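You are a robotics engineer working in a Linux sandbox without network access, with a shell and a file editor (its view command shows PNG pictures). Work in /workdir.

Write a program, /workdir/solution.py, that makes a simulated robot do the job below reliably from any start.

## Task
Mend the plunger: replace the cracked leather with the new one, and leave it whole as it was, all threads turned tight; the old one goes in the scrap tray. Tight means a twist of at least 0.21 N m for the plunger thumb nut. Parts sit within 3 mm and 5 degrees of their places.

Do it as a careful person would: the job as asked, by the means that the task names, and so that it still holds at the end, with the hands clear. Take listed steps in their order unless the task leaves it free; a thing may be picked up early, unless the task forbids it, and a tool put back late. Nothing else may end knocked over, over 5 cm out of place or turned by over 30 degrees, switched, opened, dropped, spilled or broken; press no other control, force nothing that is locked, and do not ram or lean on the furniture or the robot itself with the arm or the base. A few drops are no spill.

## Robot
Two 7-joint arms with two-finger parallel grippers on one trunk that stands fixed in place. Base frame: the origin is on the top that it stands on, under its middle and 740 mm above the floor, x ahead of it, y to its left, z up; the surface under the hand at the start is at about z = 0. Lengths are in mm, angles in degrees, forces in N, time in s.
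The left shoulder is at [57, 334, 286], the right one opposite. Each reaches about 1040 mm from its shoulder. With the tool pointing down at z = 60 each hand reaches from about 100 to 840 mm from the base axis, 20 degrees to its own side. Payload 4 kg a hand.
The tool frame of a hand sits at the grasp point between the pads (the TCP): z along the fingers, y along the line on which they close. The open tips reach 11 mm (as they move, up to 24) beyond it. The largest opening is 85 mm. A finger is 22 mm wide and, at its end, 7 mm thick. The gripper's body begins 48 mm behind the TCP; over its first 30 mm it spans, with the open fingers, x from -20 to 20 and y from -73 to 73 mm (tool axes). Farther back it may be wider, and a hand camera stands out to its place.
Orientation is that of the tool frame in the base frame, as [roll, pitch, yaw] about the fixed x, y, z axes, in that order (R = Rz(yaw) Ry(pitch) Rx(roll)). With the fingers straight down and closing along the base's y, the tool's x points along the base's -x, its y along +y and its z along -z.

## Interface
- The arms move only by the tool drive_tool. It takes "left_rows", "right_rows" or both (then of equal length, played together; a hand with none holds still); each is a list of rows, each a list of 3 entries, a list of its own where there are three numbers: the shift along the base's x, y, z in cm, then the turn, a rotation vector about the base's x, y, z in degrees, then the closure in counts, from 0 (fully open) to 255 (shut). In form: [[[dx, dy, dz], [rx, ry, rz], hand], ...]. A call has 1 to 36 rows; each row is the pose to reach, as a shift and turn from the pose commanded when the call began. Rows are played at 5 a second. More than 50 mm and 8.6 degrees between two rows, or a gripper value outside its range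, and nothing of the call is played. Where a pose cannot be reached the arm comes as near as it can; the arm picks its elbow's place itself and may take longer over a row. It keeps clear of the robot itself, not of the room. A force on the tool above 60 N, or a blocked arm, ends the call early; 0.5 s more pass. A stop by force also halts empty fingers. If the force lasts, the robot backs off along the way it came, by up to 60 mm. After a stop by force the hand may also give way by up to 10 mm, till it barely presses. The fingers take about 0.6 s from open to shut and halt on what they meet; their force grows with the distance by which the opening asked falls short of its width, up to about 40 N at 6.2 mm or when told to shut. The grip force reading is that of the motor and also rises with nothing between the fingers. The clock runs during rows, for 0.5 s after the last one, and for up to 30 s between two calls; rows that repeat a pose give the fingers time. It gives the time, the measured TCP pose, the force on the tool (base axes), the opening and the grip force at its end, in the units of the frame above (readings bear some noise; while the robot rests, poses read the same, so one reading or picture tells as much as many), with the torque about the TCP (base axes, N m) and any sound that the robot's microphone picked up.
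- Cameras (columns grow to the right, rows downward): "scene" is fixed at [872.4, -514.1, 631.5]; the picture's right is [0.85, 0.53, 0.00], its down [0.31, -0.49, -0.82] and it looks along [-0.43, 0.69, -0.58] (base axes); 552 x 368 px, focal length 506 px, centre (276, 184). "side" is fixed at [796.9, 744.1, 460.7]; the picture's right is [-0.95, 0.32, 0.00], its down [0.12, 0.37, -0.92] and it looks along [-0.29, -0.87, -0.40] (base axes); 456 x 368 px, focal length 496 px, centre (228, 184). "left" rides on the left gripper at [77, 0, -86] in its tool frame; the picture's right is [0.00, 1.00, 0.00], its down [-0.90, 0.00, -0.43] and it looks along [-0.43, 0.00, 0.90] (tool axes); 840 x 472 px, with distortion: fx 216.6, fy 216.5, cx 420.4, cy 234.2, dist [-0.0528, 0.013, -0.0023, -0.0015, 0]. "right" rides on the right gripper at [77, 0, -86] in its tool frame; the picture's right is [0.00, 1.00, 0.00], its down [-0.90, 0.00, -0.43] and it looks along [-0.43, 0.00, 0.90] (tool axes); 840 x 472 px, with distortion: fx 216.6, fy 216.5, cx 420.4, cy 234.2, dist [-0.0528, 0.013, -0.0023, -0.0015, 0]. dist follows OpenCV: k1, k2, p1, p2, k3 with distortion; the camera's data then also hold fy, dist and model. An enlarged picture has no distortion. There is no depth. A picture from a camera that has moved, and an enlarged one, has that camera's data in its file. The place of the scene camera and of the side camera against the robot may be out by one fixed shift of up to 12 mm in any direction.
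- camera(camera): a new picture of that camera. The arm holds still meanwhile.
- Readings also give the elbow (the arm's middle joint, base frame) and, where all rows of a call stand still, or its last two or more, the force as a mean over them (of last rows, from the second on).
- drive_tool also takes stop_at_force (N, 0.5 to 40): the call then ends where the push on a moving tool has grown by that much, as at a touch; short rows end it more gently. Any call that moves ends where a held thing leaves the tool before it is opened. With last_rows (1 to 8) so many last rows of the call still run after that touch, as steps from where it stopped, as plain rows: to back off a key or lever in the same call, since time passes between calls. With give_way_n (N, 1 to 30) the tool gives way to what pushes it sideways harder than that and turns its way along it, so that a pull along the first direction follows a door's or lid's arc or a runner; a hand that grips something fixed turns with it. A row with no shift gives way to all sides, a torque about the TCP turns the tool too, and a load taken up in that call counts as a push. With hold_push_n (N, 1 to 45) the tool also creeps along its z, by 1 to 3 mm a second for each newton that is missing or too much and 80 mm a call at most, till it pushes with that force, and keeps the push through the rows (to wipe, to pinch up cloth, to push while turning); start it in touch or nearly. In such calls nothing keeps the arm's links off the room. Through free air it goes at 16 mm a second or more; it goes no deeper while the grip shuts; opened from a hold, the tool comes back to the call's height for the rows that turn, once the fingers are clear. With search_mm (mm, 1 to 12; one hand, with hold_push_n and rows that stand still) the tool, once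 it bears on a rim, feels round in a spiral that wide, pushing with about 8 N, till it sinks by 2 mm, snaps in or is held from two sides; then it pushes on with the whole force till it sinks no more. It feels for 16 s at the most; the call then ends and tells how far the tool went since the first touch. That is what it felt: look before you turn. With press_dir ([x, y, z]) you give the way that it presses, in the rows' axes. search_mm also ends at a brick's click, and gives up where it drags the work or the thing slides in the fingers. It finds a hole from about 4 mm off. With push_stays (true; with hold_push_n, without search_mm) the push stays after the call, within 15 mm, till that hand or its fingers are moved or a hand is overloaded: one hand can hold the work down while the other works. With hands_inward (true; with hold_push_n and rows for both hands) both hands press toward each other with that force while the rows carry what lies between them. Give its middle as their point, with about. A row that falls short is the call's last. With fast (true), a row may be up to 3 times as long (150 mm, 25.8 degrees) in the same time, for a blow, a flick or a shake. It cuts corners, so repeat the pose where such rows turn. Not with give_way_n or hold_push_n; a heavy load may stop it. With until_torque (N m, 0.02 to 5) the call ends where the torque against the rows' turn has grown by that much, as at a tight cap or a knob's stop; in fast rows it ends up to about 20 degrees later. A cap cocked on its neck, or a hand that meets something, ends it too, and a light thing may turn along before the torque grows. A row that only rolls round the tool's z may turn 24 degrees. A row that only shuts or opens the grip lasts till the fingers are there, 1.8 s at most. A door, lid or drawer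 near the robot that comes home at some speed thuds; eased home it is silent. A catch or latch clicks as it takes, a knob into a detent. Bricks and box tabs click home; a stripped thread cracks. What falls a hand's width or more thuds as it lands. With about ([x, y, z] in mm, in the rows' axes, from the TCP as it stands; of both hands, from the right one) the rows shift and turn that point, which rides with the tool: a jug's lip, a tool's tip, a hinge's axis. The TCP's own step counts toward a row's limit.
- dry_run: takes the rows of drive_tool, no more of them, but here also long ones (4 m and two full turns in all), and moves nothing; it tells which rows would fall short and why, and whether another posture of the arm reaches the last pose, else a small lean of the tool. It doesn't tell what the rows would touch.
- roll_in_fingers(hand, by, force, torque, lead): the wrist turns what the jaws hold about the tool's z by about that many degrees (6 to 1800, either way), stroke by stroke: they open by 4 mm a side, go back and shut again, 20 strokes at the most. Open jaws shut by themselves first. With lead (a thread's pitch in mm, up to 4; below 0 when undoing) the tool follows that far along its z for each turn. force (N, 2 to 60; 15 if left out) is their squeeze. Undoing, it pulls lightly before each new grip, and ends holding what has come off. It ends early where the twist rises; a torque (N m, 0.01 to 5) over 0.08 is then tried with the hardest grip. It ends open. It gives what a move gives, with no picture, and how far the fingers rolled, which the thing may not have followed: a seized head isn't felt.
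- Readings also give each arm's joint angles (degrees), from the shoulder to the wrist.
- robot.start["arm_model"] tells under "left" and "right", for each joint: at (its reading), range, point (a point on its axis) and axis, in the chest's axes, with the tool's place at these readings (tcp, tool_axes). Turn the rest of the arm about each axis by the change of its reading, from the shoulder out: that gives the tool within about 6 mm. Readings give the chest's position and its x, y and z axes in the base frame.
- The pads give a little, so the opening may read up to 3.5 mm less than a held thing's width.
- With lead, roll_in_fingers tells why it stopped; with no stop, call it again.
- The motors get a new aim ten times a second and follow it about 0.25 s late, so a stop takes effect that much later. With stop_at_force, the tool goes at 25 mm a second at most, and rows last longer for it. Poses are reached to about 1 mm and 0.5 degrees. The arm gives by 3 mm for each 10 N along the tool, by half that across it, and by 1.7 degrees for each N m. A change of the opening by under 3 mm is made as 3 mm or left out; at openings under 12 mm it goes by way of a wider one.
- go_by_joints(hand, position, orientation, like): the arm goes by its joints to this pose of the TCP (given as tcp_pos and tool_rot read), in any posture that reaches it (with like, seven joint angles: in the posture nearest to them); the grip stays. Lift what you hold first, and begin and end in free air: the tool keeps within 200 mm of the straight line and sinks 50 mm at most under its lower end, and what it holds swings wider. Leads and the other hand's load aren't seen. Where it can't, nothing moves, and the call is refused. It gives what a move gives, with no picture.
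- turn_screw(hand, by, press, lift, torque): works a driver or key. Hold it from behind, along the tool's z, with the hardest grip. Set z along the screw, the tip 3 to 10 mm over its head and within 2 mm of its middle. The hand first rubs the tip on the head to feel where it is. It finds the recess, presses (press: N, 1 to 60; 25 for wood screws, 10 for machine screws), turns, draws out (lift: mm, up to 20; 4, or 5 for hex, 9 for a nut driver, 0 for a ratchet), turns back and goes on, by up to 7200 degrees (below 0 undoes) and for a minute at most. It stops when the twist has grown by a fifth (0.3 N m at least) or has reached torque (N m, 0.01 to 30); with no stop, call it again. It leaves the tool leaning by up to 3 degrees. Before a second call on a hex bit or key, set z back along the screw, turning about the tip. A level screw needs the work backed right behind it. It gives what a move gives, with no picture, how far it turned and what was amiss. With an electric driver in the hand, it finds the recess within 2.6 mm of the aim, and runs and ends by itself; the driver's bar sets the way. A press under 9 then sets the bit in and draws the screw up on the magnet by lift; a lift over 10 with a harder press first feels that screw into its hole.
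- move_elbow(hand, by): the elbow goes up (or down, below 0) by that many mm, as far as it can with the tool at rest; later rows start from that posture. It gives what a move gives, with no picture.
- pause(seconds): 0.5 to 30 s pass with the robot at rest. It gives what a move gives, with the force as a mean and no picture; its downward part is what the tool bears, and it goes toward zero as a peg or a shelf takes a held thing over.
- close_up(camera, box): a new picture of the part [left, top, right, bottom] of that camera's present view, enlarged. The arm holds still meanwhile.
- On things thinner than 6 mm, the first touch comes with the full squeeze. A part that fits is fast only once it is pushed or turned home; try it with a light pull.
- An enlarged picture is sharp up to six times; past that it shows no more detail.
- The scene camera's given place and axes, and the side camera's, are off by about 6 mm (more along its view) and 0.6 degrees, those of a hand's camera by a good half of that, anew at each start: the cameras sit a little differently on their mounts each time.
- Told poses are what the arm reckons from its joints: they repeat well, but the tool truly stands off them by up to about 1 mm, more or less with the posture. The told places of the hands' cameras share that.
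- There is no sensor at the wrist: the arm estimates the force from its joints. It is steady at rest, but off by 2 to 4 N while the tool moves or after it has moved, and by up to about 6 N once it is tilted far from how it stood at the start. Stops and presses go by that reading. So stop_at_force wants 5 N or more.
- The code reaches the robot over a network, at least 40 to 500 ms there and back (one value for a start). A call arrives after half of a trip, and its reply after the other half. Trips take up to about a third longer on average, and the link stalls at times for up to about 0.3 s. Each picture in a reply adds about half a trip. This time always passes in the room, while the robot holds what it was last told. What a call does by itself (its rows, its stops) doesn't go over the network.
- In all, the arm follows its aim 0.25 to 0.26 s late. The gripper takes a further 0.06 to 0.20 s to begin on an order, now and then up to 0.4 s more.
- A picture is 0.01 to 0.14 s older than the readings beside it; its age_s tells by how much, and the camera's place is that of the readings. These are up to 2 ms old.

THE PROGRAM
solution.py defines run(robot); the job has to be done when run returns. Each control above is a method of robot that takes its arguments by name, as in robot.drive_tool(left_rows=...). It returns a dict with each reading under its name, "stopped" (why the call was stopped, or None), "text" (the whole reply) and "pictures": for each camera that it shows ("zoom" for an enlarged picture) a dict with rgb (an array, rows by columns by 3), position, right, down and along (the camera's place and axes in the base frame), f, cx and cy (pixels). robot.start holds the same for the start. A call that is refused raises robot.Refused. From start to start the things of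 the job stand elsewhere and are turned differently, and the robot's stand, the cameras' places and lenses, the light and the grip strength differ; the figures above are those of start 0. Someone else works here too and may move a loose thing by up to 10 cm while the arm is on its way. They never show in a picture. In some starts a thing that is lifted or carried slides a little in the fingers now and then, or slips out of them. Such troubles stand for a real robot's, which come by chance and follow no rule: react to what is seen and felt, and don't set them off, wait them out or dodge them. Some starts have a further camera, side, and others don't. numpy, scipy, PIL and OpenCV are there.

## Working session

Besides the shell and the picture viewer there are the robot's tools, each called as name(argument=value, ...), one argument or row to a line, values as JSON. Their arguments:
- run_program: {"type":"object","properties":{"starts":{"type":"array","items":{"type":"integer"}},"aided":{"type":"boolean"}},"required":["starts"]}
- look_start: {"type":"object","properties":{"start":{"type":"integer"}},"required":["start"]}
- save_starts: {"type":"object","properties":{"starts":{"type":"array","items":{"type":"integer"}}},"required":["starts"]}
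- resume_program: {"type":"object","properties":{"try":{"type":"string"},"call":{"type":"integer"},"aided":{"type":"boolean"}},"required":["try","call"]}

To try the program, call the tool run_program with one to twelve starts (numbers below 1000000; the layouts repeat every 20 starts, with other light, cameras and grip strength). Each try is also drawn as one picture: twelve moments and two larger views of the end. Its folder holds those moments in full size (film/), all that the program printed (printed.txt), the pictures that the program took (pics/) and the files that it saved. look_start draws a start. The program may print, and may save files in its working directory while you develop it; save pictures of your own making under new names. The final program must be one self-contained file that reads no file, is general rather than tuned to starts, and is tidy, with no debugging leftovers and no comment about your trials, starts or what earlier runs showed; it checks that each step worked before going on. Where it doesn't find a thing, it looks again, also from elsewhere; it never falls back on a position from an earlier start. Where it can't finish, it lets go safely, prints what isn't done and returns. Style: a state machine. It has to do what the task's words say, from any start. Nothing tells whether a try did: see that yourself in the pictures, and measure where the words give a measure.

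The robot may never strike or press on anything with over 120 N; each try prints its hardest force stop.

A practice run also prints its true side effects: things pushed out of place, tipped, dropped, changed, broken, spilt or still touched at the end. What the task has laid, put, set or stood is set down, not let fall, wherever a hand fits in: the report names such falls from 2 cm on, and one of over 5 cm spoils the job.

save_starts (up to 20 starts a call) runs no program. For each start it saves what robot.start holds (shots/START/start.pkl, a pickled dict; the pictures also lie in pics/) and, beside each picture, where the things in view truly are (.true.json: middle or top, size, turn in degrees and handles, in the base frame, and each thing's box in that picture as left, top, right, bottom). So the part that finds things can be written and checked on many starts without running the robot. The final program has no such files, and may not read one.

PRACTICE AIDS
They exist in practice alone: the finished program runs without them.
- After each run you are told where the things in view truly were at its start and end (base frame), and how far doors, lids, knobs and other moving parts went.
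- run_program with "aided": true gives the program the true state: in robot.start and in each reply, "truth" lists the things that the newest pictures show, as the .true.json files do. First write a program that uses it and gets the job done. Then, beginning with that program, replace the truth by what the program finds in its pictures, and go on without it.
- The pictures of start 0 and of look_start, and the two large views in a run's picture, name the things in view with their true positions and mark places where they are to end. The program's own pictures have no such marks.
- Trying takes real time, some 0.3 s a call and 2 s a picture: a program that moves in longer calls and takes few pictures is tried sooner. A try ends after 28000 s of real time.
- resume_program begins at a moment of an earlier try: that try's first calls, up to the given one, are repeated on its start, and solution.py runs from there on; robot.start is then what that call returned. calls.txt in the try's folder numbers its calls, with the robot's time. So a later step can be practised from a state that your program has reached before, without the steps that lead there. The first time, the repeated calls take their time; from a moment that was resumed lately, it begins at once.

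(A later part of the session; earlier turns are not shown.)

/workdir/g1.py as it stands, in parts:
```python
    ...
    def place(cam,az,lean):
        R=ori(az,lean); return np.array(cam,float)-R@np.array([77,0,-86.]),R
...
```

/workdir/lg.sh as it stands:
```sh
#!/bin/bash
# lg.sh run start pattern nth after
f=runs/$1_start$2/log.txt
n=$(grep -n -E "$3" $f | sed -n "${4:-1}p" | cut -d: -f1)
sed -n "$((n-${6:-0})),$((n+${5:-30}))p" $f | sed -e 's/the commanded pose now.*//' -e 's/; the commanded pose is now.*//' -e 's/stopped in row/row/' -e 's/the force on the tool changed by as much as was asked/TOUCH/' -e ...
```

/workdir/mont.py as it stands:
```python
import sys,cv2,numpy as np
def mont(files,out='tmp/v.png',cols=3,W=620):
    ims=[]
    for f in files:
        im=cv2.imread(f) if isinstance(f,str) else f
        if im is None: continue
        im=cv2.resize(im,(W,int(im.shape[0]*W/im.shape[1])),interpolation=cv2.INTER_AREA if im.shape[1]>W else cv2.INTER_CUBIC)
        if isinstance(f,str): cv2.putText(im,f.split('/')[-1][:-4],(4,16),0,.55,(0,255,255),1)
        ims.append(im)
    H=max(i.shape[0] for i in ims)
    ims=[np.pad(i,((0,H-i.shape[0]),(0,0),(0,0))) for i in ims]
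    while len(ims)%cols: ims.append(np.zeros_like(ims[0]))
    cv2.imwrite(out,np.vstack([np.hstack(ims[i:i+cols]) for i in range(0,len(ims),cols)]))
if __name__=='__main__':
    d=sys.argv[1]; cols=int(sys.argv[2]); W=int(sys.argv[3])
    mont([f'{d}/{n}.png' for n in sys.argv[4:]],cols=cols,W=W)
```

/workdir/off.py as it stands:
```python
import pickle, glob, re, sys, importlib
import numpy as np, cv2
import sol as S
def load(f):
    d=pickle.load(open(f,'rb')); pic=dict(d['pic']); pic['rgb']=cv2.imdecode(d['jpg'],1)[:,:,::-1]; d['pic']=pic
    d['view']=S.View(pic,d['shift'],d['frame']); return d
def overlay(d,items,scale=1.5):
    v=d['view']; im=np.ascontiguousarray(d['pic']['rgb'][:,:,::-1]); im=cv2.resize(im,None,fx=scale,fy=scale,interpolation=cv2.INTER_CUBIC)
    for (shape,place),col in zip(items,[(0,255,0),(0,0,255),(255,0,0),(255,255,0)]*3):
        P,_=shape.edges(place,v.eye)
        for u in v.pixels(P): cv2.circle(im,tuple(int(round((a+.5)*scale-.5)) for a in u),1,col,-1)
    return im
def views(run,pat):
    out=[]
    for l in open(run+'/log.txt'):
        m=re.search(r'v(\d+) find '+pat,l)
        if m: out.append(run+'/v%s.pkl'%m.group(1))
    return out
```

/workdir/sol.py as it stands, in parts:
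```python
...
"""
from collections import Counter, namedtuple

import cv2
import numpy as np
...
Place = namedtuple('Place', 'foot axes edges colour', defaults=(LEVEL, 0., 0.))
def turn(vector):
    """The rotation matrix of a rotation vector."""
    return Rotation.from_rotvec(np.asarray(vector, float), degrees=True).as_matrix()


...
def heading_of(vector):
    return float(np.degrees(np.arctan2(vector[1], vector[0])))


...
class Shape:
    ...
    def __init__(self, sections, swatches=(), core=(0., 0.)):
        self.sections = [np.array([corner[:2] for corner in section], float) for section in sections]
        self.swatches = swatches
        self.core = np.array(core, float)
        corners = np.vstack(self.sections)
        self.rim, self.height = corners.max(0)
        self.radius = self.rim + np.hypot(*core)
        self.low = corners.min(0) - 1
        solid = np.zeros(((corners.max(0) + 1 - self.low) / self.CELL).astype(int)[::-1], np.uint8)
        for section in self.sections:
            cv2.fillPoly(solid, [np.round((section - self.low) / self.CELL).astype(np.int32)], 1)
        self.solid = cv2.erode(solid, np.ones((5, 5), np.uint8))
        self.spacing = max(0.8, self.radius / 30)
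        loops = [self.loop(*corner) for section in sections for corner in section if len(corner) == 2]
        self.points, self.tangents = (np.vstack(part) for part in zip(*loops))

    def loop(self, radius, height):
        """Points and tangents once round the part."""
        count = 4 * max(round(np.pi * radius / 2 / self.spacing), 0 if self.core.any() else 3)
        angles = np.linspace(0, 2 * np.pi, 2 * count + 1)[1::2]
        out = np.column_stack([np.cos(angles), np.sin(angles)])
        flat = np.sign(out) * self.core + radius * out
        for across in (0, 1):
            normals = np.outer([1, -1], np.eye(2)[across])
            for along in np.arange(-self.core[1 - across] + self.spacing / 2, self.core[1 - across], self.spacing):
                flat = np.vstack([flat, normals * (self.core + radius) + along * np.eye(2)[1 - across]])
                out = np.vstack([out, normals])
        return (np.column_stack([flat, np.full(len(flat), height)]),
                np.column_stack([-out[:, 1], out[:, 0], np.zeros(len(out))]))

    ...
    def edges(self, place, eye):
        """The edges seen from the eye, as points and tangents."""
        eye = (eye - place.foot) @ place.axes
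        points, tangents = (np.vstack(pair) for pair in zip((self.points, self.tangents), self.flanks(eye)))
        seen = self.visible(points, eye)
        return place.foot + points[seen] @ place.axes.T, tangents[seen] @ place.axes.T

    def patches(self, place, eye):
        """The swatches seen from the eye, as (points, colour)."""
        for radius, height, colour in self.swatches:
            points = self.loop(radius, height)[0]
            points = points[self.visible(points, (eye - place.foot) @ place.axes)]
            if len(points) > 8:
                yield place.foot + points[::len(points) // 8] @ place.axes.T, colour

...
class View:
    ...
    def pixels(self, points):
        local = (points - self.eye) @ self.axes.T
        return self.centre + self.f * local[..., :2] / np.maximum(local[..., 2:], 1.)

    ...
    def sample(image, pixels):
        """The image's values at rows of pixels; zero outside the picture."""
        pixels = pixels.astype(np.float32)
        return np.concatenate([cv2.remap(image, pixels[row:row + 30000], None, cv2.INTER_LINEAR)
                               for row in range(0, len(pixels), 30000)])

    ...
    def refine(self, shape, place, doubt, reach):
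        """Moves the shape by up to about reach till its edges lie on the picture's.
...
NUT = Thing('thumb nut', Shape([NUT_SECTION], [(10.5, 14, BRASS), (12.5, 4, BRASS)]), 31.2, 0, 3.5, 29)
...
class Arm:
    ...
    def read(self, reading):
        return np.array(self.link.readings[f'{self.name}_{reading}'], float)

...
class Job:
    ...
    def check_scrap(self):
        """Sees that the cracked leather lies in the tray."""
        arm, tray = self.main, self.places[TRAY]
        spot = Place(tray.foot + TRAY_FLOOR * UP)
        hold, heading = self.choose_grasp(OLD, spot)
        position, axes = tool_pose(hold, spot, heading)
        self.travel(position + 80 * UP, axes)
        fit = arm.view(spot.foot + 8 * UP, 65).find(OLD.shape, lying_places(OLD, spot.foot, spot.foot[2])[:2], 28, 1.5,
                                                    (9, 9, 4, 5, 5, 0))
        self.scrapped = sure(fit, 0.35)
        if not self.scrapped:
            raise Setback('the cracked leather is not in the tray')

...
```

View /workdir/tmp/v.png

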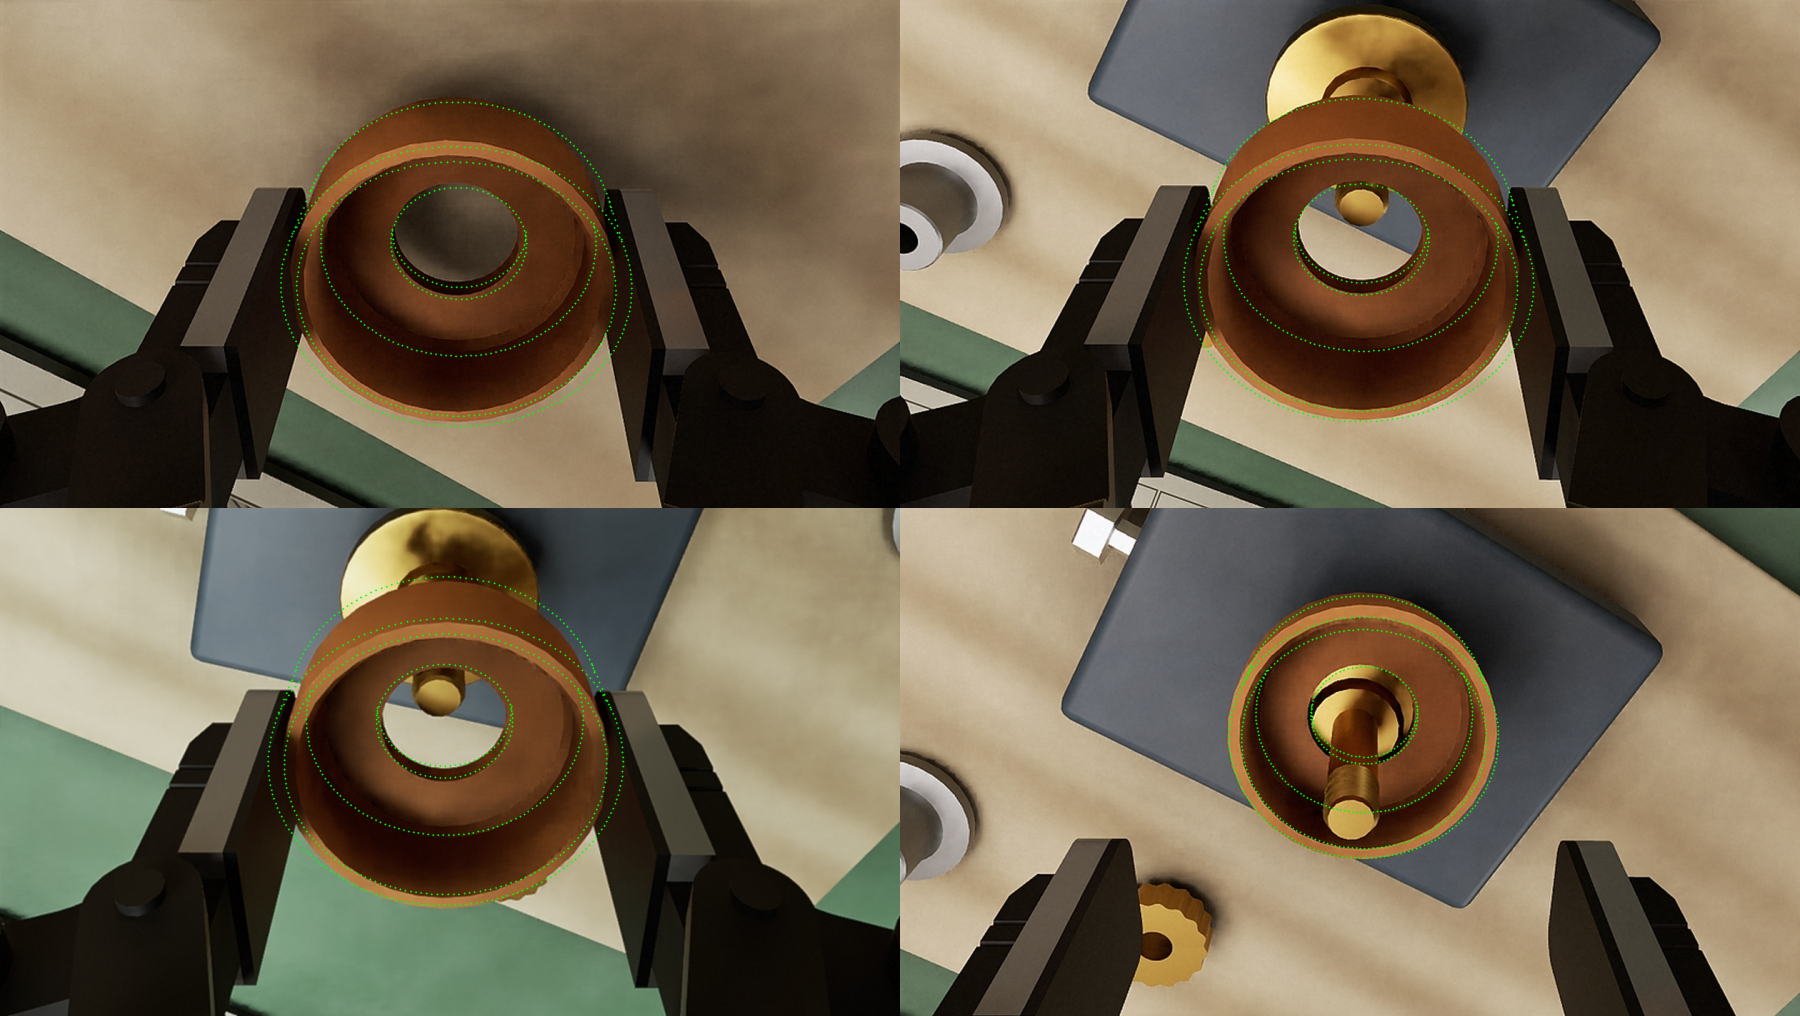

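```bash
cd /workdir; python3 - <<'EOF'
s=open('sol.py').read()
def rep(a,b):
    global s
    assert s.count(a)==1,(a,s.count(a))
    s=s.replace(a,b)
rep("from collections import Counter, namedtuple\n","from collections import Counter, namedtuple\nfrom copy import copy\n")
rep('''        self.core = np.array(core, float)
''','''        self.core = np.array(core, float)
        self.scale = np.ones(3)
''')
rep('''    def loop(self, radius, height):''','''    def squashed(self, share):
        """The same part, squeezed along its y to that share of its width."""
        shape = copy(self)
        shape.scale = np.array([1, share, 1])
        return shape

    def loop(self, radius, height):''')
rep('''        eye = (eye - place.foot) @ place.axes
''','''        eye, axes = (eye - place.foot) @ place.axes / self.scale, place.axes * self.scale
''')
rep("return place.foot + points[seen] @ place.axes.T, tangents[seen] @ place.axes.T","return place.foot + points[seen] @ axes.T, tangents[seen] @ axes.T")
rep("yield place.foot + points[::len(points) // 8] @ place.axes.T, colour","yield place.foot + points[::len(points) // 8] @ (place.axes * self.scale).T, colour")
open('sol.py','w').write(s)
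EOF
cat > t5.py <<'EOF'
from off import *
for s in (61,66,69,78,72,73,62,63,67,65,74):
  for name,part in (('new leather',S.NEW),('cracked leather',S.OLD)):
    fs=[f for f in views('runs/019_start%d'%s,name)]
    n=0
    for f in fs:
        d=load(f)
        if not np.any(d['frame'][0]): continue
        n+=1
        if n not in (1,3): continue
        o,A=d['frame']; h='left' if np.linalg.norm(o-d['last']['left_tcp_pos'])<2 else 'right'
        t=d['truth'][name]; ax=np.diag([1,-1,-1.]) if t['tilt']>5 else A.T@S.turn(S.heading_of(A[:,0])*S.UP)
        p=S.Place((np.array(t['centre'])-o)@A-8.4*ax[:,2],ax)
        res=[]
        for q in np.arange(0.86,1.011,0.015):
            fit=d['view'].refine(part.shape.squashed(q),p,(5,2,5,0,0,0),2.5); res.append((fit.edges,q,fit.foot-p.foot))
        e,q,err=max(res,key=lambda r:r[0]); op=d['last'][h+'_opening']
        print(s,name[:3],f[-8:-4],'o',op,'g',d['last'][h+'_grip_force'],'best q %.3f width %.1f e %.2f'%(q,q*51.9,e),np.round(err,1),'hold',np.round(p.foot+err,1),t['size'])
EOF
python3 t5.py
```

```text
61 new v180 o 47.2 g 19.8 best q 0.890 width 46.2 e 0.45 [ 1.7  0.3 -3.2] hold [-1.4 -0.3 26.1] [52.0, 52.0, 17.0]
61 new v186 o 47.2 g 19.3 best q 0.875 width 45.4 e 0.45 [ 2.6 -0.2 -4.8] hold [-0.2 -0.6 23.7] [52.0, 52.0, 17.0]
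61 cra v152 o 50.4 g 40.7 best q 1.010 width 52.4 e 0.71 [-0.6  0.2  0.2] hold [-0.6 -0.6 25.2] [52.0, 52.0, 17.0]
66 new v162 o 47.6 g 20.9 best q 0.920 width 47.7 e 0.87 [-0.1  0.4  0.9] hold [ 0.7  0.3 25.7] [52.0, 52.0, 17.0]
66 new v168 o 47.6 g 21.0 best q 0.935 width 48.5 e 0.59 [-1.5 -0.   2.5] hold [-1.2 -0.6 27.5] [52.0, 52.0, 17.0]
66 cra v122 o 46.9 g 16.9 best q 0.920 width 47.7 e 0.78 [0.1 0.  0.3] hold [ 0.4 -0.3 25.6] [52.0, 52.0, 17.0]
66 cra v140 o 46.2 g 15.0 best q 0.920 width 47.7 e 0.79 [ 0.2 -0.2  0.3] hold [ 0.5 -0.5 25.4] [52.0, 52.0, 17.0]
69 new v134 o 47.9 g 16.0 best q 0.920 width 47.7 e 0.78 [-0.7 -1.2 -0.7] hold [ 0.2 -0.9 25.5] [52.0, 52.0, 17.0]
69 new v143 o 47.9 g 15.6 best q 0.920 width 47.7 e 0.83 [-0.4 -0.1 -0.3] hold [ 0.1  0.5 26.2] [52.0, 52.0, 17.0]
69 cra v107 o 46.7 g 12.5 best q 0.935 width 48.5 e 0.75 [-1.4  0.3  0. ] hold [-0.3  0.1 26.4] [52.0, 52.0, 17.0]
78 new v134 o 47.1 g 12.3 best q 0.935 width 48.5 e 0.81 [1.1 1.2 0.8] hold [-0.   0.4 26.3] [52.0, 52.0, 17.0]
78 new v140 o 47.1 g 12.6 best q 0.935 width 48.5 e 0.81 [0.5 1.5 1.1] hold [-0.5  1.  26. ] [52.0, 52.0, 17.0]
78 cra v101 o 46.8 g 12.8 best q 0.935 width 48.5 e 0.76 [0.9 1.7 0.3] hold [-0.7  1.4 25.6] [52.0, 52.0, 17.0]
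72 new v147 o 47.9 g 12.9 best q 0.920 width 47.7 e 0.89 [ 1.2  0.8 -0.6] hold [ 0.5  0.6 25.4] [52.0, 52.0, 17.0]
72 new v153 o 47.9 g 13.0 best q 0.920 width 47.7 e 0.83 [1.7 0.7 0.4] hold [ 0.2  0.7 25.8] [52.0, 52.0, 17.0]
72 cra v120 o 47.9 g 14.7 best q 0.920 width 47.7 e 0.78 [1.8 0.5 0.4] hold [-0.   0.6 25.6] [52.0, 52.0, 17.0]
73 new v128 o 48.1 g 14.9 best q 0.935 width 48.5 e 0.83 [0.9 0.7 0.1] hold [ 0.3  0.1 26.2] [52.0, 52.0, 17.0]
73 new v137 o 48.1 g 15.5 best q 0.935 width 48.5 e 0.79 [-0.   0.9 -0.1] hold [-0.   0.8 25.8] [52.0, 52.0, 17.0]
73 cra v101 o 47.6 g 13.8 best q 0.920 width 47.7 e 0.76 [ 0.9  1.6 -0.2] hold [ 0.3  1.1 24.4] [52.0, 52.0, 17.0]
62 new v162 o 47.5 g 12.7 best q 0.935 width 48.5 e 0.84 [-1.4 -0.6  0.5] hold [ 0.1 -0.6 26. ] [52.0, 52.0, 17.0]
62 new v170 o 47.5 g 13.2 best q 0.935 width 48.5 e 0.80 [-0.1 -1.1  0.4] hold [ 0.1 -0.9 25.9] [52.0, 52.0, 17.0]
62 cra v122 o 47.5 g 15.3 best q 0.920 width 47.7 e 0.76 [-0.4 -1.4  0. ] hold [ 0.8 -1.1 25. ] [52.0, 52.0, 17.0]
62 cra v140 o 47.5 g 15.6 best q 0.920 width 47.7 e 0.77 [-0.5 -1.1 -0.4] hold [ 1.2 -1.2 24.9] [52.0, 52.0, 17.0]
63 new v141 o 48.5 g 13.5 best q 0.935 width 48.5 e 0.87 [ 0.6 -0.5  0.4] hold [-0.4 -0.2 25.9] [52.0, 52.0, 17.0]
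63 new v147 o 48.1 g 13.4 best q 0.920 width 47.7 e 0.84 [ 1.9 -0.3 -1.2] hold [ 0.2 -0.4 25. ] [52.0, 52.0, 17.0]
63 cra v107 o 48.1 g 14.3 best q 0.920 width 47.7 e 0.79 [ 1.5 -0.1 -1. ] hold [ 0.7 -0.4 24.6] [52.0, 52.0, 17.0]
67 new v135 o 48.0 g 12.9 best q 0.920 width 47.7 e 0.86 [1.2 0.6 0.2] hold [ 0.4  0.3 25.3] [52.0, 52.0, 17.0]
67 new v144 o 48.0 g 13.1 best q 0.935 width 48.5 e 0.68 [-0.4  0.5  1.1] hold [-1.7  0.6 27.1] [52.0, 52.0, 17.0]
67 cra v108 o 47.2 g 10.4 best q 0.935 width 48.5 e 0.73 [ 1.3  0.7 -0.4] hold [ 0.   0.3 25.1] [52.0, 52.0, 17.0]
65 cra v114 o 47.7 g 18.5 best q 0.920 width 47.7 e 0.79 [0.8 1.1 0.4] hold [-0.   1.2 26.5] [52.0, 52.0, 17.0]
65 cra v130 o 47.7 g 18.4 best q 0.920 width 47.7 e 0.76 [ 0.1  1.1 -0.2] hold [-0.5  0.8 25.5] [52.0, 52.0, 17.0]
74 cra v177 o 46.8 g 13.8 best q 0.920 width 47.7 e 0.82 [-0.3 -0.1  0.2] hold [-6.4  0.8 27.2] [52.0, 52.0, 17.0]
74 cra v195 o 46.8 g 13.6 best q 0.890 width 46.2 e 0.46 [ 2.2  0.7 -4.4] hold [-2.3  1.2 23.1] [52.0, 52.0, 17.0]
```

```bash
cd /workdir; for s in 66 74 62; do echo == $s; W=230 ./lg.sh 019 $s "SETBACK unscrew" 1 0 9; done; for s in 63 65; do echo == $s;  W=230 ./lg.sh 019 $s "SETBACK unscrew" 1 0 12; done
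```

```text
== 66
 123.9     #38 driv r [506.4,-3.8,116.7] [180,0,-144] F [0,-0.3,-0.4] Tz -0.08 o 46.9 g 0.1 j [8,56,-57,77,48,71,146]  
 124.9     #39 driv r [506.4,-3.9,116.6] [180,0,-144] F [0.1,-0.5,-0.5] Tz -0.09 o 46.9 g 0.0 j [8,56,-57,77,48,71,146]  
 125.8     #40 driv r [507.2,-3.6,116.6] [180,0,-144] F [0.7,0.4,-0.8] Tz -0.05 o 46.9 g 0.1 j [8,56,-57,77,48,71,146]  
 126.8     #41 driv r [507.2,-3.6,116.7] [180,0,-144] F [0.5,0.5,-0.7] Tz -0.05 o 46.9 g 0.1 j [8,56,-57,77,48,71,146]  
 197.8     #42 roll r [507,-5.2,119.9] [180,0,-144] F [1.2,1.3,-0.4] Tz -0.12 o 45.6 g 0.0 j [10,53,-51,78,42,67,149]  ['fingers rolled: -720.0','strokes: 5']
 197.8   v043 find thumb nut [507,-3.5,92.8] axis [-0,-0,1] e0.62 c1.00 err [0,1.5,-0.2] 0
 199.0     #44 driv r [506.6,-4.1,119.8] [180,0,-144] F [0.8,-0.2,1] Tz -0.08 o 45.6 g 0.1 j [10,53,-51,77,42,68,150]  
 268.8     #45 roll r [507,-4.8,122.5] [-180,0,138] F [0.9,2.6,-0.3] Tz -0.1 o 45.6 g 0.3 j [19,46,-31,77,25,62,82]  ['fingers rolled: -642.0','strokes: 5']
 268.8   v046 find thumb nut [507.5,-3.8,95.8] axis [-0,-0,1] e0.62 c0.41 err [0.5,1.2,-0.2] 0
 268.8   SETBACK unscrew the nut is not between the fingers {'new leather': ([504,-219,15],17),'iron spreader': ([507,-5,75],0),'plunger thumb nut': ([507,-5,103],0),'cracked leather': ([507,-5,67],0),'scrap tray': ([469,184,23],0
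== 74
  52.8   stack ['cracked leather','spreader','thumb nut'] [616.9,-168.6,58] ['3:0.75/1.00','3:0.70/1.00','3:0.67/1.00','3:0.64/0.96','3:0.62/0.96','3:0.61/0.93'] shift [3.8,2.2,-7]
  56.2     #24 driv r [616.6,-168.2,138] [-180,0,17] F [-0.8,0.3,-0.4] Tz 0.07 o 52.4 g 0.1 j [-2,51,-40,69,32,70,-20]  
  56.2   v025 find thumb nut [616.3,-168.9,86.7] axis [0,-0,1] e0.59 c1.00 err [0.3,0.1,-0.3] 0
  59.1     #26 driv r [616.6,-169.5,113.2] [-180,0,16] F [-1.8,1.4,0.8] Tz 0.07 o 52.4 g 0.0 j [-3,53,-40,71,34,67,-22]  
  60.3     #27 driv r [616.9,-168.6,113.6] [180,-0,16] F [-1.4,0.5,0.9] Tz 0.03 o 52.4 g 0.1 j [-3,53,-40,71,34,67,-22]  
  60.3   v028 find thumb nut [616.5,-168.7,87] axis [-0,-0,1] e0.60 c1.00 err [0.5,0.3,-0] 0
  61.9     #29 driv r [616.9,-168.5,113.6] [180,-0,16] F [-1.4,0.6,0.8] Tz 0.02 o 52.4 g 0.0 j [-3,53,-40,71,34,67,-22]  
 123.7     #30 roll r [615.6,-168,117.3] [-180,0,-164] F [-1.3,2.9,0.2] Tz -0.08 o 46.8 g 0.0 j [-7,57,-53,71,45,72,150]  ['fingers rolled: -720.0','strokes: 5']
 123.7   v031 find thumb nut [617.4,-168.5,89.8] axis [-0,0,1] e0.58 c0.36 err [1.4,0.5,-0.2] 0
 123.7   SETBACK unscrew the nut is not between the fingers {'new leather': ([457,-87,18],0),'iron spreader': ([616,-169,75],0),'plunger thumb nut': ([616,-169,97],0),'cracked leather': ([616,-169,67],0),'scrap tray': ([805,-138,2
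== 62
 125.7     #38 driv r [446,-23.6,116.3] [180,0,-141] F [-0.9,0.8,0.3] Tz 0.08 o 47.2 g 0.1 j [4,53,-62,91,50,67,140]  
 196.6     #39 roll r [447,-23.7,121.4] [-180,-0,-142] F [-0.9,1.2,-0.1] Tz 0.09 o 46.9 g 0.0 j [7,49,-56,91,44,64,143]  ['fingers rolled: -720.0','strokes: 5']
 196.6   v040 find thumb nut [446.2,-23.4,92.8] axis [-0,-0,1] e0.60 c1.00 err [-0.8,-0.4,-0.2] 0
 198.0     #41 driv r [446.4,-23.2,119.1] [180,-0,-142] F [-1.5,1,-0.7] Tz 0.14 o 46.9 g 0.1 j [7,49,-56,91,44,64,143]  
 199.1     #42 driv r [446.4,-23.1,119.2] [180,-0,-142] F [-1.3,0.7,-0.6] Tz 0.14 o 46.9 g 0.0 j [7,49,-56,91,44,64,143]  
 200.2     #43 driv r [446.4,-23.1,119.2] [180,-0,-142] F [-1.4,0.9,-0.7] Tz 0.14 o 46.9 g 0.1 j [7,49,-56,91,44,64,143]  
 201.2     #44 driv r [445.6,-24.2,120.4] [180,0,-142] F [-1.1,0.5,-0.6] Tz 0.11 o 46.9 g 0.0 j [6,49,-56,91,44,63,143]  
 269.7     #45 roll r [447.2,-24.3,123.4] [180,0,148] F [-1.1,2,-0.7] Tz 0.14 o 45.5 g 0.0 j [15,41,-37,92,29,56,85]  ['fingers rolled: -650.0','strokes: 5']
 269.7   v046 find thumb nut [445.8,-23.3,95.5] axis [-0,0,1] e0.59 c0.14 err [-1.2,-0.3,-0.5] 0
 269.7   SETBACK unscrew the nut is not between the fingers {'new leather': ([512,-166,18],0),'iron spreader': ([447,-23,75],0),'plunger thumb nut': ([447,-23,103],0),'cracked leather': ([447,-23,67],0),'scrap tray': ([438,176,23]
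== 63
 279.5     #44 driv r [562.8,-41.8,122.6] [180,0,-40] F [0.6,0.3,1.4] Tz -0.08 o 47.7 g 0.1 j [36,46,13,72,-10,63,-62]  
 279.5   v045 find thumb nut [563.2,-41,95.7] axis [0,-0,1] e0.60 c1.00 err [0.2,1,-0.3] 0
 281.1     #46 driv r [562.9,-41.7,122.7] [180,0,-40] F [0.6,0.2,1.5] Tz -0.09 o 47.7 g 0.1 j [36,46,13,72,-10,63,-62]  
 282.2     #47 driv r [562.9,-41.7,122.7] [180,0,-40] F [0.5,0.2,1.3] Tz -0.08 o 47.7 g 0.0 j [36,46,13,72,-10,63,-62]  
 283.3     #48 driv r [562.8,-41.7,122.7] [180,0,-40] F [0.6,0.1,1.4] Tz -0.09 o 47.7 g 0.2 j [36,46,13,72,-10,63,-62]  
 284.5     #49 driv r [564.1,-42,121.7] [180,-0,-40] F [-0.3,0.6,0] Tz 0.12 o 47.7 g 0.0 j [36,46,13,72,-10,62,-62]  
 286.2     #50 driv r [563.3,-42.5,121.7] [180,-0,-40] F [-2.1,-1.1,1.2] Tz 0.01 o 30.4 g 33.2 j [36,46,13,72,-10,63,-62]  
 294.7     #51 driv r [563,-41.4,122.1] [-180,-0,105] F [-3.3,1,0] Tz -0.1 o 30.4 g 32.8 j [18,48,-23,71,18,64,62]  
 296.2     #52 driv r [563,-41.4,125.5] [-180,-0,105] F [-1.1,-0.4,-0.6] Tz -0.05 o 30.4 g 33.0 j [18,48,-22,71,18,64,62]  
 298.3     #53 driv r [563.5,-41.1,134.6] [-180,-0,105] F [0,-0.1,-1.6] Tz -0.15 o 30.4 g 32.9 j [18,47,-23,70,18,65,62]  
 298.3   v054 find thumb nut [2.2,2.7,38.3] axis [-0.03,0,-1] e0.31 c0.64 err [1.5,3.6,-12.7] 0
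 298.3   SETBACK check_hold the thumb nut cannot be made out in the fingers  []
 298.3   SETBACK unscrew the thumb nut cannot be made out in the fingers {'new leather': ([520,-153,18],0),'iron spreader': ([563,-42,75],0),'plunger thumb nut': ([564,-42,116],0),'cracked leather': ([563,-42,67],0),'scrap tray': 
== 65
 303.0     #50 driv r [512.4,-19.9,123.5] [180,-0,2] F [0.5,-0.1,-1.3] Tz -0.05 o 45.1 g 0.0 j [35,41,2,79,-1,58,-30]  
 303.0   v051 find thumb nut [512.1,-20.6,96.2] axis [0,-0,1] e0.65 c1.00 err [1.1,-0.6,0.2] 0
 305.2     #52 driv r [512.4,-20.9,123.7] [180,-0,2] F [0.1,-0.8,-0.5] Tz 0.0 o 45.1 g 0.2 j [35,41,2,80,-1,58,-30]  
 307.7     #53 driv r [512.4,-20.6,123.5] [-180,0,-35] F [1.6,1.1,-2.4] Tz -0.07 o 45.1 g 0.0 j [41,42,12,80,-9,58,-62]  
 307.7   v054 find thumb nut [512.3,-20.7,96.3] axis [-0,0,1] e0.62 c1.00 err [1.3,-0.7,0.3] 0
 310.0     #55 driv r [512.3,-20.4,123.9] [-180,0,-35] F [1.5,1,-2.4] Tz -0.06 o 45.1 g 0.0 j [41,42,12,80,-9,58,-62]  
 311.9     #56 driv r [512.3,-20.4,123.9] [-180,0,-35] F [1.5,1.1,-2.3] Tz -0.08 o 30.9 g 32.8 j [41,42,12,80,-9,58,-62]  
 317.1     #57 driv r [511.4,-19.5,123.7] [-180,-0,110] F [-1.5,3.6,-1.9] Tz -0.01 o 30.9 g 32.3 j [20,44,-25,79,20,60,60]  
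 319.1     #58 driv r [511.6,-19.4,127.1] [-180,-0,110] F [0.3,0.8,-1.5] Tz -0.09 o 30.9 g 32.6 j [20,44,-25,78,20,61,60]  
 321.4     #59 driv r [511.2,-19.5,136] [-180,-0,110] F [0.7,0.6,-3] Tz -0.2 o 30.9 g 32.3 j [20,44,-25,78,19,62,60]  
 321.4   v060 find thumb nut [5,-1.5,34.4] axis [-0.08,0.01,-1] e0.29 c0.85 err [-3.8,4.3,-7.4] 0
 321.4   SETBACK check_hold the thumb nut cannot be made out in the fingers  []
 321.4   SETBACK unscrew the thumb nut cannot be made out in the fingers {'new leather': ([534,-213,18],0),'iron spreader': ([511,-20,75],0),'plunger thumb nut': ([512,-20,116],0),'cracked leather': ([511,-20,67],0),'scrap tray': 
```

```bash
cd /workdir; for s in 66 74 62 65; do echo == $s; W=250 ./lg.sh 019 $s "SETBACK scrap" 1 0 10; done; echo == 76;  W=420 ./lg.sh 019 76 "SETBACK pull" 1 0 4
```

```text
== 66
 400.5     #124 driv r [426.4,138.8,142] [-180,0,41] F [1.9,1.2,1.2] Tz 0.01 o 46.9 g 16.7 j [48,47,-6,66,5,67,-14]  
 400.5   v125 find scrap tray [468.5,185,9] axis [0,-0,1] e0.97 c1.00 err [-0.5,1,-0.3] 0
 401.8     #126 driv r [423.5,144.3,142.5] [-180,0,42] F [1.1,0.8,1.1] Tz 0.06 o 46.9 g 16.5 j [49,47,-6,65,5,67,-14]  
 401.8   v127 find scrap tray [468.4,185.3,9] axis [0,-0,1] e0.97 c1.00 err [-0.6,1.3,-0.3] 0
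 403.4     #128 driv r [471,188.1,142.7] [180,0,42] F [0.7,2.6,0.2] Tz -0.07 o 46.9 g 16.6 j [49,57,-6,44,5,78,-12]  
 404.7     #129 driv r [471.7,187.4,80.5] [180,-0,42] F [1.7,-1.5,2.8] Tz 0.01 o 46.9 g 17.2 j [49,60,-5,49,5,70,-12]  
 404.7   v130 find cracked leather [-11.8,-0.2,36.5] axis [0.01,-0,-1] e0.42 c0.77 err [-8.1,-7.2,-11.7] 0
 404.7   hold [-11.9,-0.2,36.5] [0,0,-1] e0.42
 406.8     #131 driv r [477.6,193,57.5] [180,0,42] F [1.4,0,2.8] Tz -0.06 o 46.9 g 16.6 j [49,63,-5,47,5,69,-12]  
 409.5     #132 driv r [477.3,193.2,38.4] [-180,-0,42] F [1.5,1.8,4.6] Tz -0.03 o 46.9 g 16.7 j [49,64,-5,48,5,67,-12]  
 409.5   SETBACK scrap the cracked leather did not come to stand where it should {'new leather': ([505,-219,15],17),'iron spreader': ([586,91,22],0),'plunger thumb nut': ([411,-49,16],0),'cracked leather': ([477,193,22],0),'scrap tray': ([469,184,23]
== 74
 505.7     #179 driv r [761,-188.3,150] [180,-21,44] F [-1.2,0.7,2.3] Tz -0.17 o 46.8 g 13.7 j [-1,53,-17,57,2,53,35]  
 505.7   v180 find scrap tray [805,-138.8,8.9] axis [0,0,1] e0.86 c0.92 err [-0,-0.8,-0.4] 0
 507.4     #181 driv r [757.8,-183.5,149.4] [180,-21,45] F [-0.7,-0.8,-0.4] Tz 0.04 o 46.8 g 13.2 j [-1,52,-17,58,2,53,36]  
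 507.4   v182 find scrap tray [805.1,-138.7,9] axis [-0,-0,1] e0.86 c0.92 err [0.1,-0.7,-0.3] 0
 509.5     #183 driv r [804.6,-137.9,148.6] [180,-21,45] F [-2.1,0.1,-0.2] Tz -0.12 o 46.8 g 13.3 j [5,61,-16,38,3,63,33]  
 511.0     #184 driv r [804.5,-138.7,86.4] [180,-21,45] F [-2.2,-1.1,-0.4] Tz -0.17 o 46.8 g 13.8 j [4,64,-15,43,3,55,33]  
 511.0   v185 find cracked leather [-14.4,0.8,36.5] axis [0.36,-0,-0.93] e0.61 c0.85 err [-2.3,-2.6,-11.4] 6
 511.0   hold [-14.2,0.8,36.4] [0.35,-0,-0.94] e0.60
 513.8     #186 driv r [805.5,-137.4,59.6] [180,-21,45] F [-3.4,1,1.4] Tz -0.1 o 46.8 g 13.6 j [4,66,-15,44,3,52,34]  
 516.8     #187 driv r [805.6,-137.7,42] [180,-21,45] F [-3.2,1.1,3.6] Tz -0.19 o 46.8 g 13.5 j [4,68,-15,45,3,50,34]  
 516.8   SETBACK scrap the cracked leather did not come to stand where it should {'new leather': ([457,-87,18],0),'iron spreader': ([700,-252,22],0),'plunger thumb nut': ([564,-74,16],0),'cracked leather': ([808,-136,23],4),'scrap tray': ([805,-138,2
== 62
 405.1     #124 driv r [396.5,131.7,142.5] [180,-0,43] F [0.1,0.6,-0.4] Tz 0.09 o 47.5 g 14.8 j [47,44,-11,72,8,64,-17]  
 405.1   v125 find scrap tray [436.1,176,9] axis [0,-0,1] e0.87 c1.00 err [-1.9,-0,-0.4] 0
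 406.6     #126 driv r [392.1,133,142.2] [-180,-0,43] F [-0.1,1.6,-0.8] Tz -0.04 o 47.5 g 14.9 j [48,44,-11,73,8,63,-17]  
 406.6   v127 find scrap tray [436.3,176,8.9] axis [0,-0,1] e0.87 c1.00 err [-1.7,-0,-0.5] 0
 408.4     #128 driv r [439.3,177.4,142.3] [-180,-0,43] F [-0.8,1.5,-0.2] Tz 0.09 o 47.5 g 15.0 j [48,52,-10,54,9,73,-14]  
 409.9     #129 driv r [439.1,178.1,79.1] [-180,0,43] F [-2.5,0.3,-1.2] Tz 0.02 o 47.5 g 15.1 j [48,56,-10,58,9,65,-15]  
 409.9   v130 find cracked leather [-10.2,-1.1,36.2] axis [0.03,0.01,-1] e0.38 c0.88 err [-8.8,-6.9,-10.7] 0
 409.9   hold [-10.2,-1.1,36.1] [0,0,-1] e0.39
 412.1     #131 driv r [444.3,182.3,56.1] [-180,0,43] F [-0.3,1.5,-0.4] Tz 0.04 o 47.5 g 15.7 j [48,59,-10,57,9,63,-14]  
 415.0     #132 driv r [444.6,182.4,38.6] [-180,0,43] F [-1.9,0.8,1.6] Tz 0.03 o 47.5 g 15.2 j [48,60,-9,58,9,62,-15]  
 415.0   SETBACK scrap the cracked leather did not come to stand where it should {'new leather': ([512,-166,18],0),'iron spreader': ([415,-160,22],0),'plunger thumb nut': ([553,-43,16],0),'cracked leather': ([445,183,22],0),'scrap tray': ([438,176,23
== 65
 439.5 STATE scrap call 114 [] cracked leather
 441.8     #115 driv r [512.3,-20.1,146.1] [-180,0,35] F [-1,1.4,-1.6] Tz 0.05 o 47.7 g 18.4 j [29,40,-8,78,6,61,-4]  
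 444.3     #116 driv r [446.5,115.9,145.6] [180,-3,49] F [1.6,1.2,-1.7] Tz -0.03 o 47.7 g 17.9 j [43,44,-11,72,9,61,-6]  
 444.3   v117 find scrap tray [487.7,159.3,9.2] axis [0,0,1] e0.96 c1.00 err [0.7,-0.7,-0.2] 0
 447.0     #118 driv r [489.6,162.7,145.7] [180,-3,49] F [0.8,0.8,-2.4] Tz 0.0 o 47.7 g 18.4 j [44,53,-10,53,9,71,-4]  
 448.8     #119 driv r [490.1,163.1,83.4] [180,-3,49] F [2.3,0.2,-1.9] Tz 0.09 o 47.7 g 18.3 j [44,56,-10,57,9,63,-5]  
 448.8   v120 find cracked leather [-7.4,1,35.1] axis [0.06,-0,-1] e0.50 c0.74 err [-2.6,-4.6,-9.6] 3
 448.8   hold [-7.1,0.9,34.9] [0.05,0,-1] e0.50
 452.0     #121 driv r [490.6,163.7,56.2] [180,-3,49] F [1.1,1.4,-1.4] Tz 0.16 o 47.7 g 18.3 j [44,58,-10,58,10,60,-5]  
 455.2     #122 driv r [491,164.6,39] [180,-3,49] F [2.4,0,1.1] Tz 0.16 o 47.7 g 18.7 j [44,60,-9,58,10,58,-5]  
 455.2   SETBACK scrap the cracked leather did not come to stand where it should {'new leather': ([534,-213,18],0),'iron spreader': ([432,-103,22],0),'plunger thumb nut': ([605,34,16],0),'cracked leather': ([491,165,21],0),'scrap tray': ([487,160,23]
== 76
 367.9     #103 driv r [688.7,-160.3,132.6] [180,20,-80] F [-0.8,2.1,0.8] Tz 0.13 o 38.0 g 0.0 j [9,56,9,51,-28,76,-76]  
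 370.6     #104 driv r [688.9,-160.4,101.5] [180,20,-80] F [-1.5,2,0.4] Tz 0.2 o 38.0 g 0.1 j [9,58,8,53,-28,73,-75]  
 372.4     #105 driv r [688.9,-160.4,101.4] [-180,20,-80] F [-1,2.2,0.7] Tz 0.13 o 22.3 g 35.3 j [8,58,8,53,-28,72,-74]  
 376.4     #106 driv l [648.2,34.3,301.4] [-180,-0,97] F [0.5,1.4,0.2] Tz 0.0 o 75.2 g 0.1 j [26,62,-7,3,7,114,-124]  ['left hand out of reach,approached as far as the arm can: row 13 (row 13: joint 4 at its end (1 is at the shou']
 376.4   SETBACK pull_spreader the left hand fell short of its aim {'new leather': ([521,-194,18],0),'iron spreader': ([688,-158,75],0),'plunger thumb nut': ([627,-255,16],0),'cracked leather': ([689,-158,67],0),'scrap tray': ([832,-115,23],0)} ['1:0.59/0.52','2:0.76/0.99','0:0.27/0.00']
```

```bash
cd /workdir; cat > t4.py <<'EOF'
from off import *
from mont import mont
ims=[]
for f in ('66/v046','74/v031','62/v046','63/v054','65/v060'):
    d=load('runs/019_start%s.pkl'%f); t=d['truth']['plunger thumb nut']; o,A=d['frame']
    p=S.Place((np.array(t['centre'])-7*S.UP-o)@A,A.T)
    ims.append(overlay(d,[]))
    for P,c in S.NUT.shape.patches(p,d['view'].eye):
        print(f,np.round(d['view'].sample(d['view'].tint,d['view'].pixels(P[None]))[0].mean(0),2))
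for s in (66,74):
    for l in open('runs/019_start%d/log.txt'%s):
        if 'find cracked' in l: last=l
        if 'not in the tray' in l and 'SETBACK' in l:
            print(last); ims.append(overlay(load('runs/019_start%d/%s.pkl'%(s,last.split()[1])),[])); break
mont(ims,'tmp/v.png',3,640)
EOF
python3 t4.py
```

```text
66/v046 [ 0.31  0.57 71.32]
74/v031 [1.0000e-02 8.0000e-02 2.4891e+02]
62/v046 [ 0.35  0.55 54.02]
63/v054 [ 0.34  0.54 49.9 ]
65/v060 [ 0.32  0.57 55.29]
 911.1   v362 find cracked leather [469.5, 190.3, 13.3] axis [0.0, -0.01, 1.0] e0.86 c0.44 err [-0.5, 1.3, -0.3] 0

 613.6   v243 find cracked leather [808.6, -138.5, 13.7] axis [-0.0, -0.01, 1.0] e0.85 c0.41 err [0.6, 0.4, 0.1] 0
```

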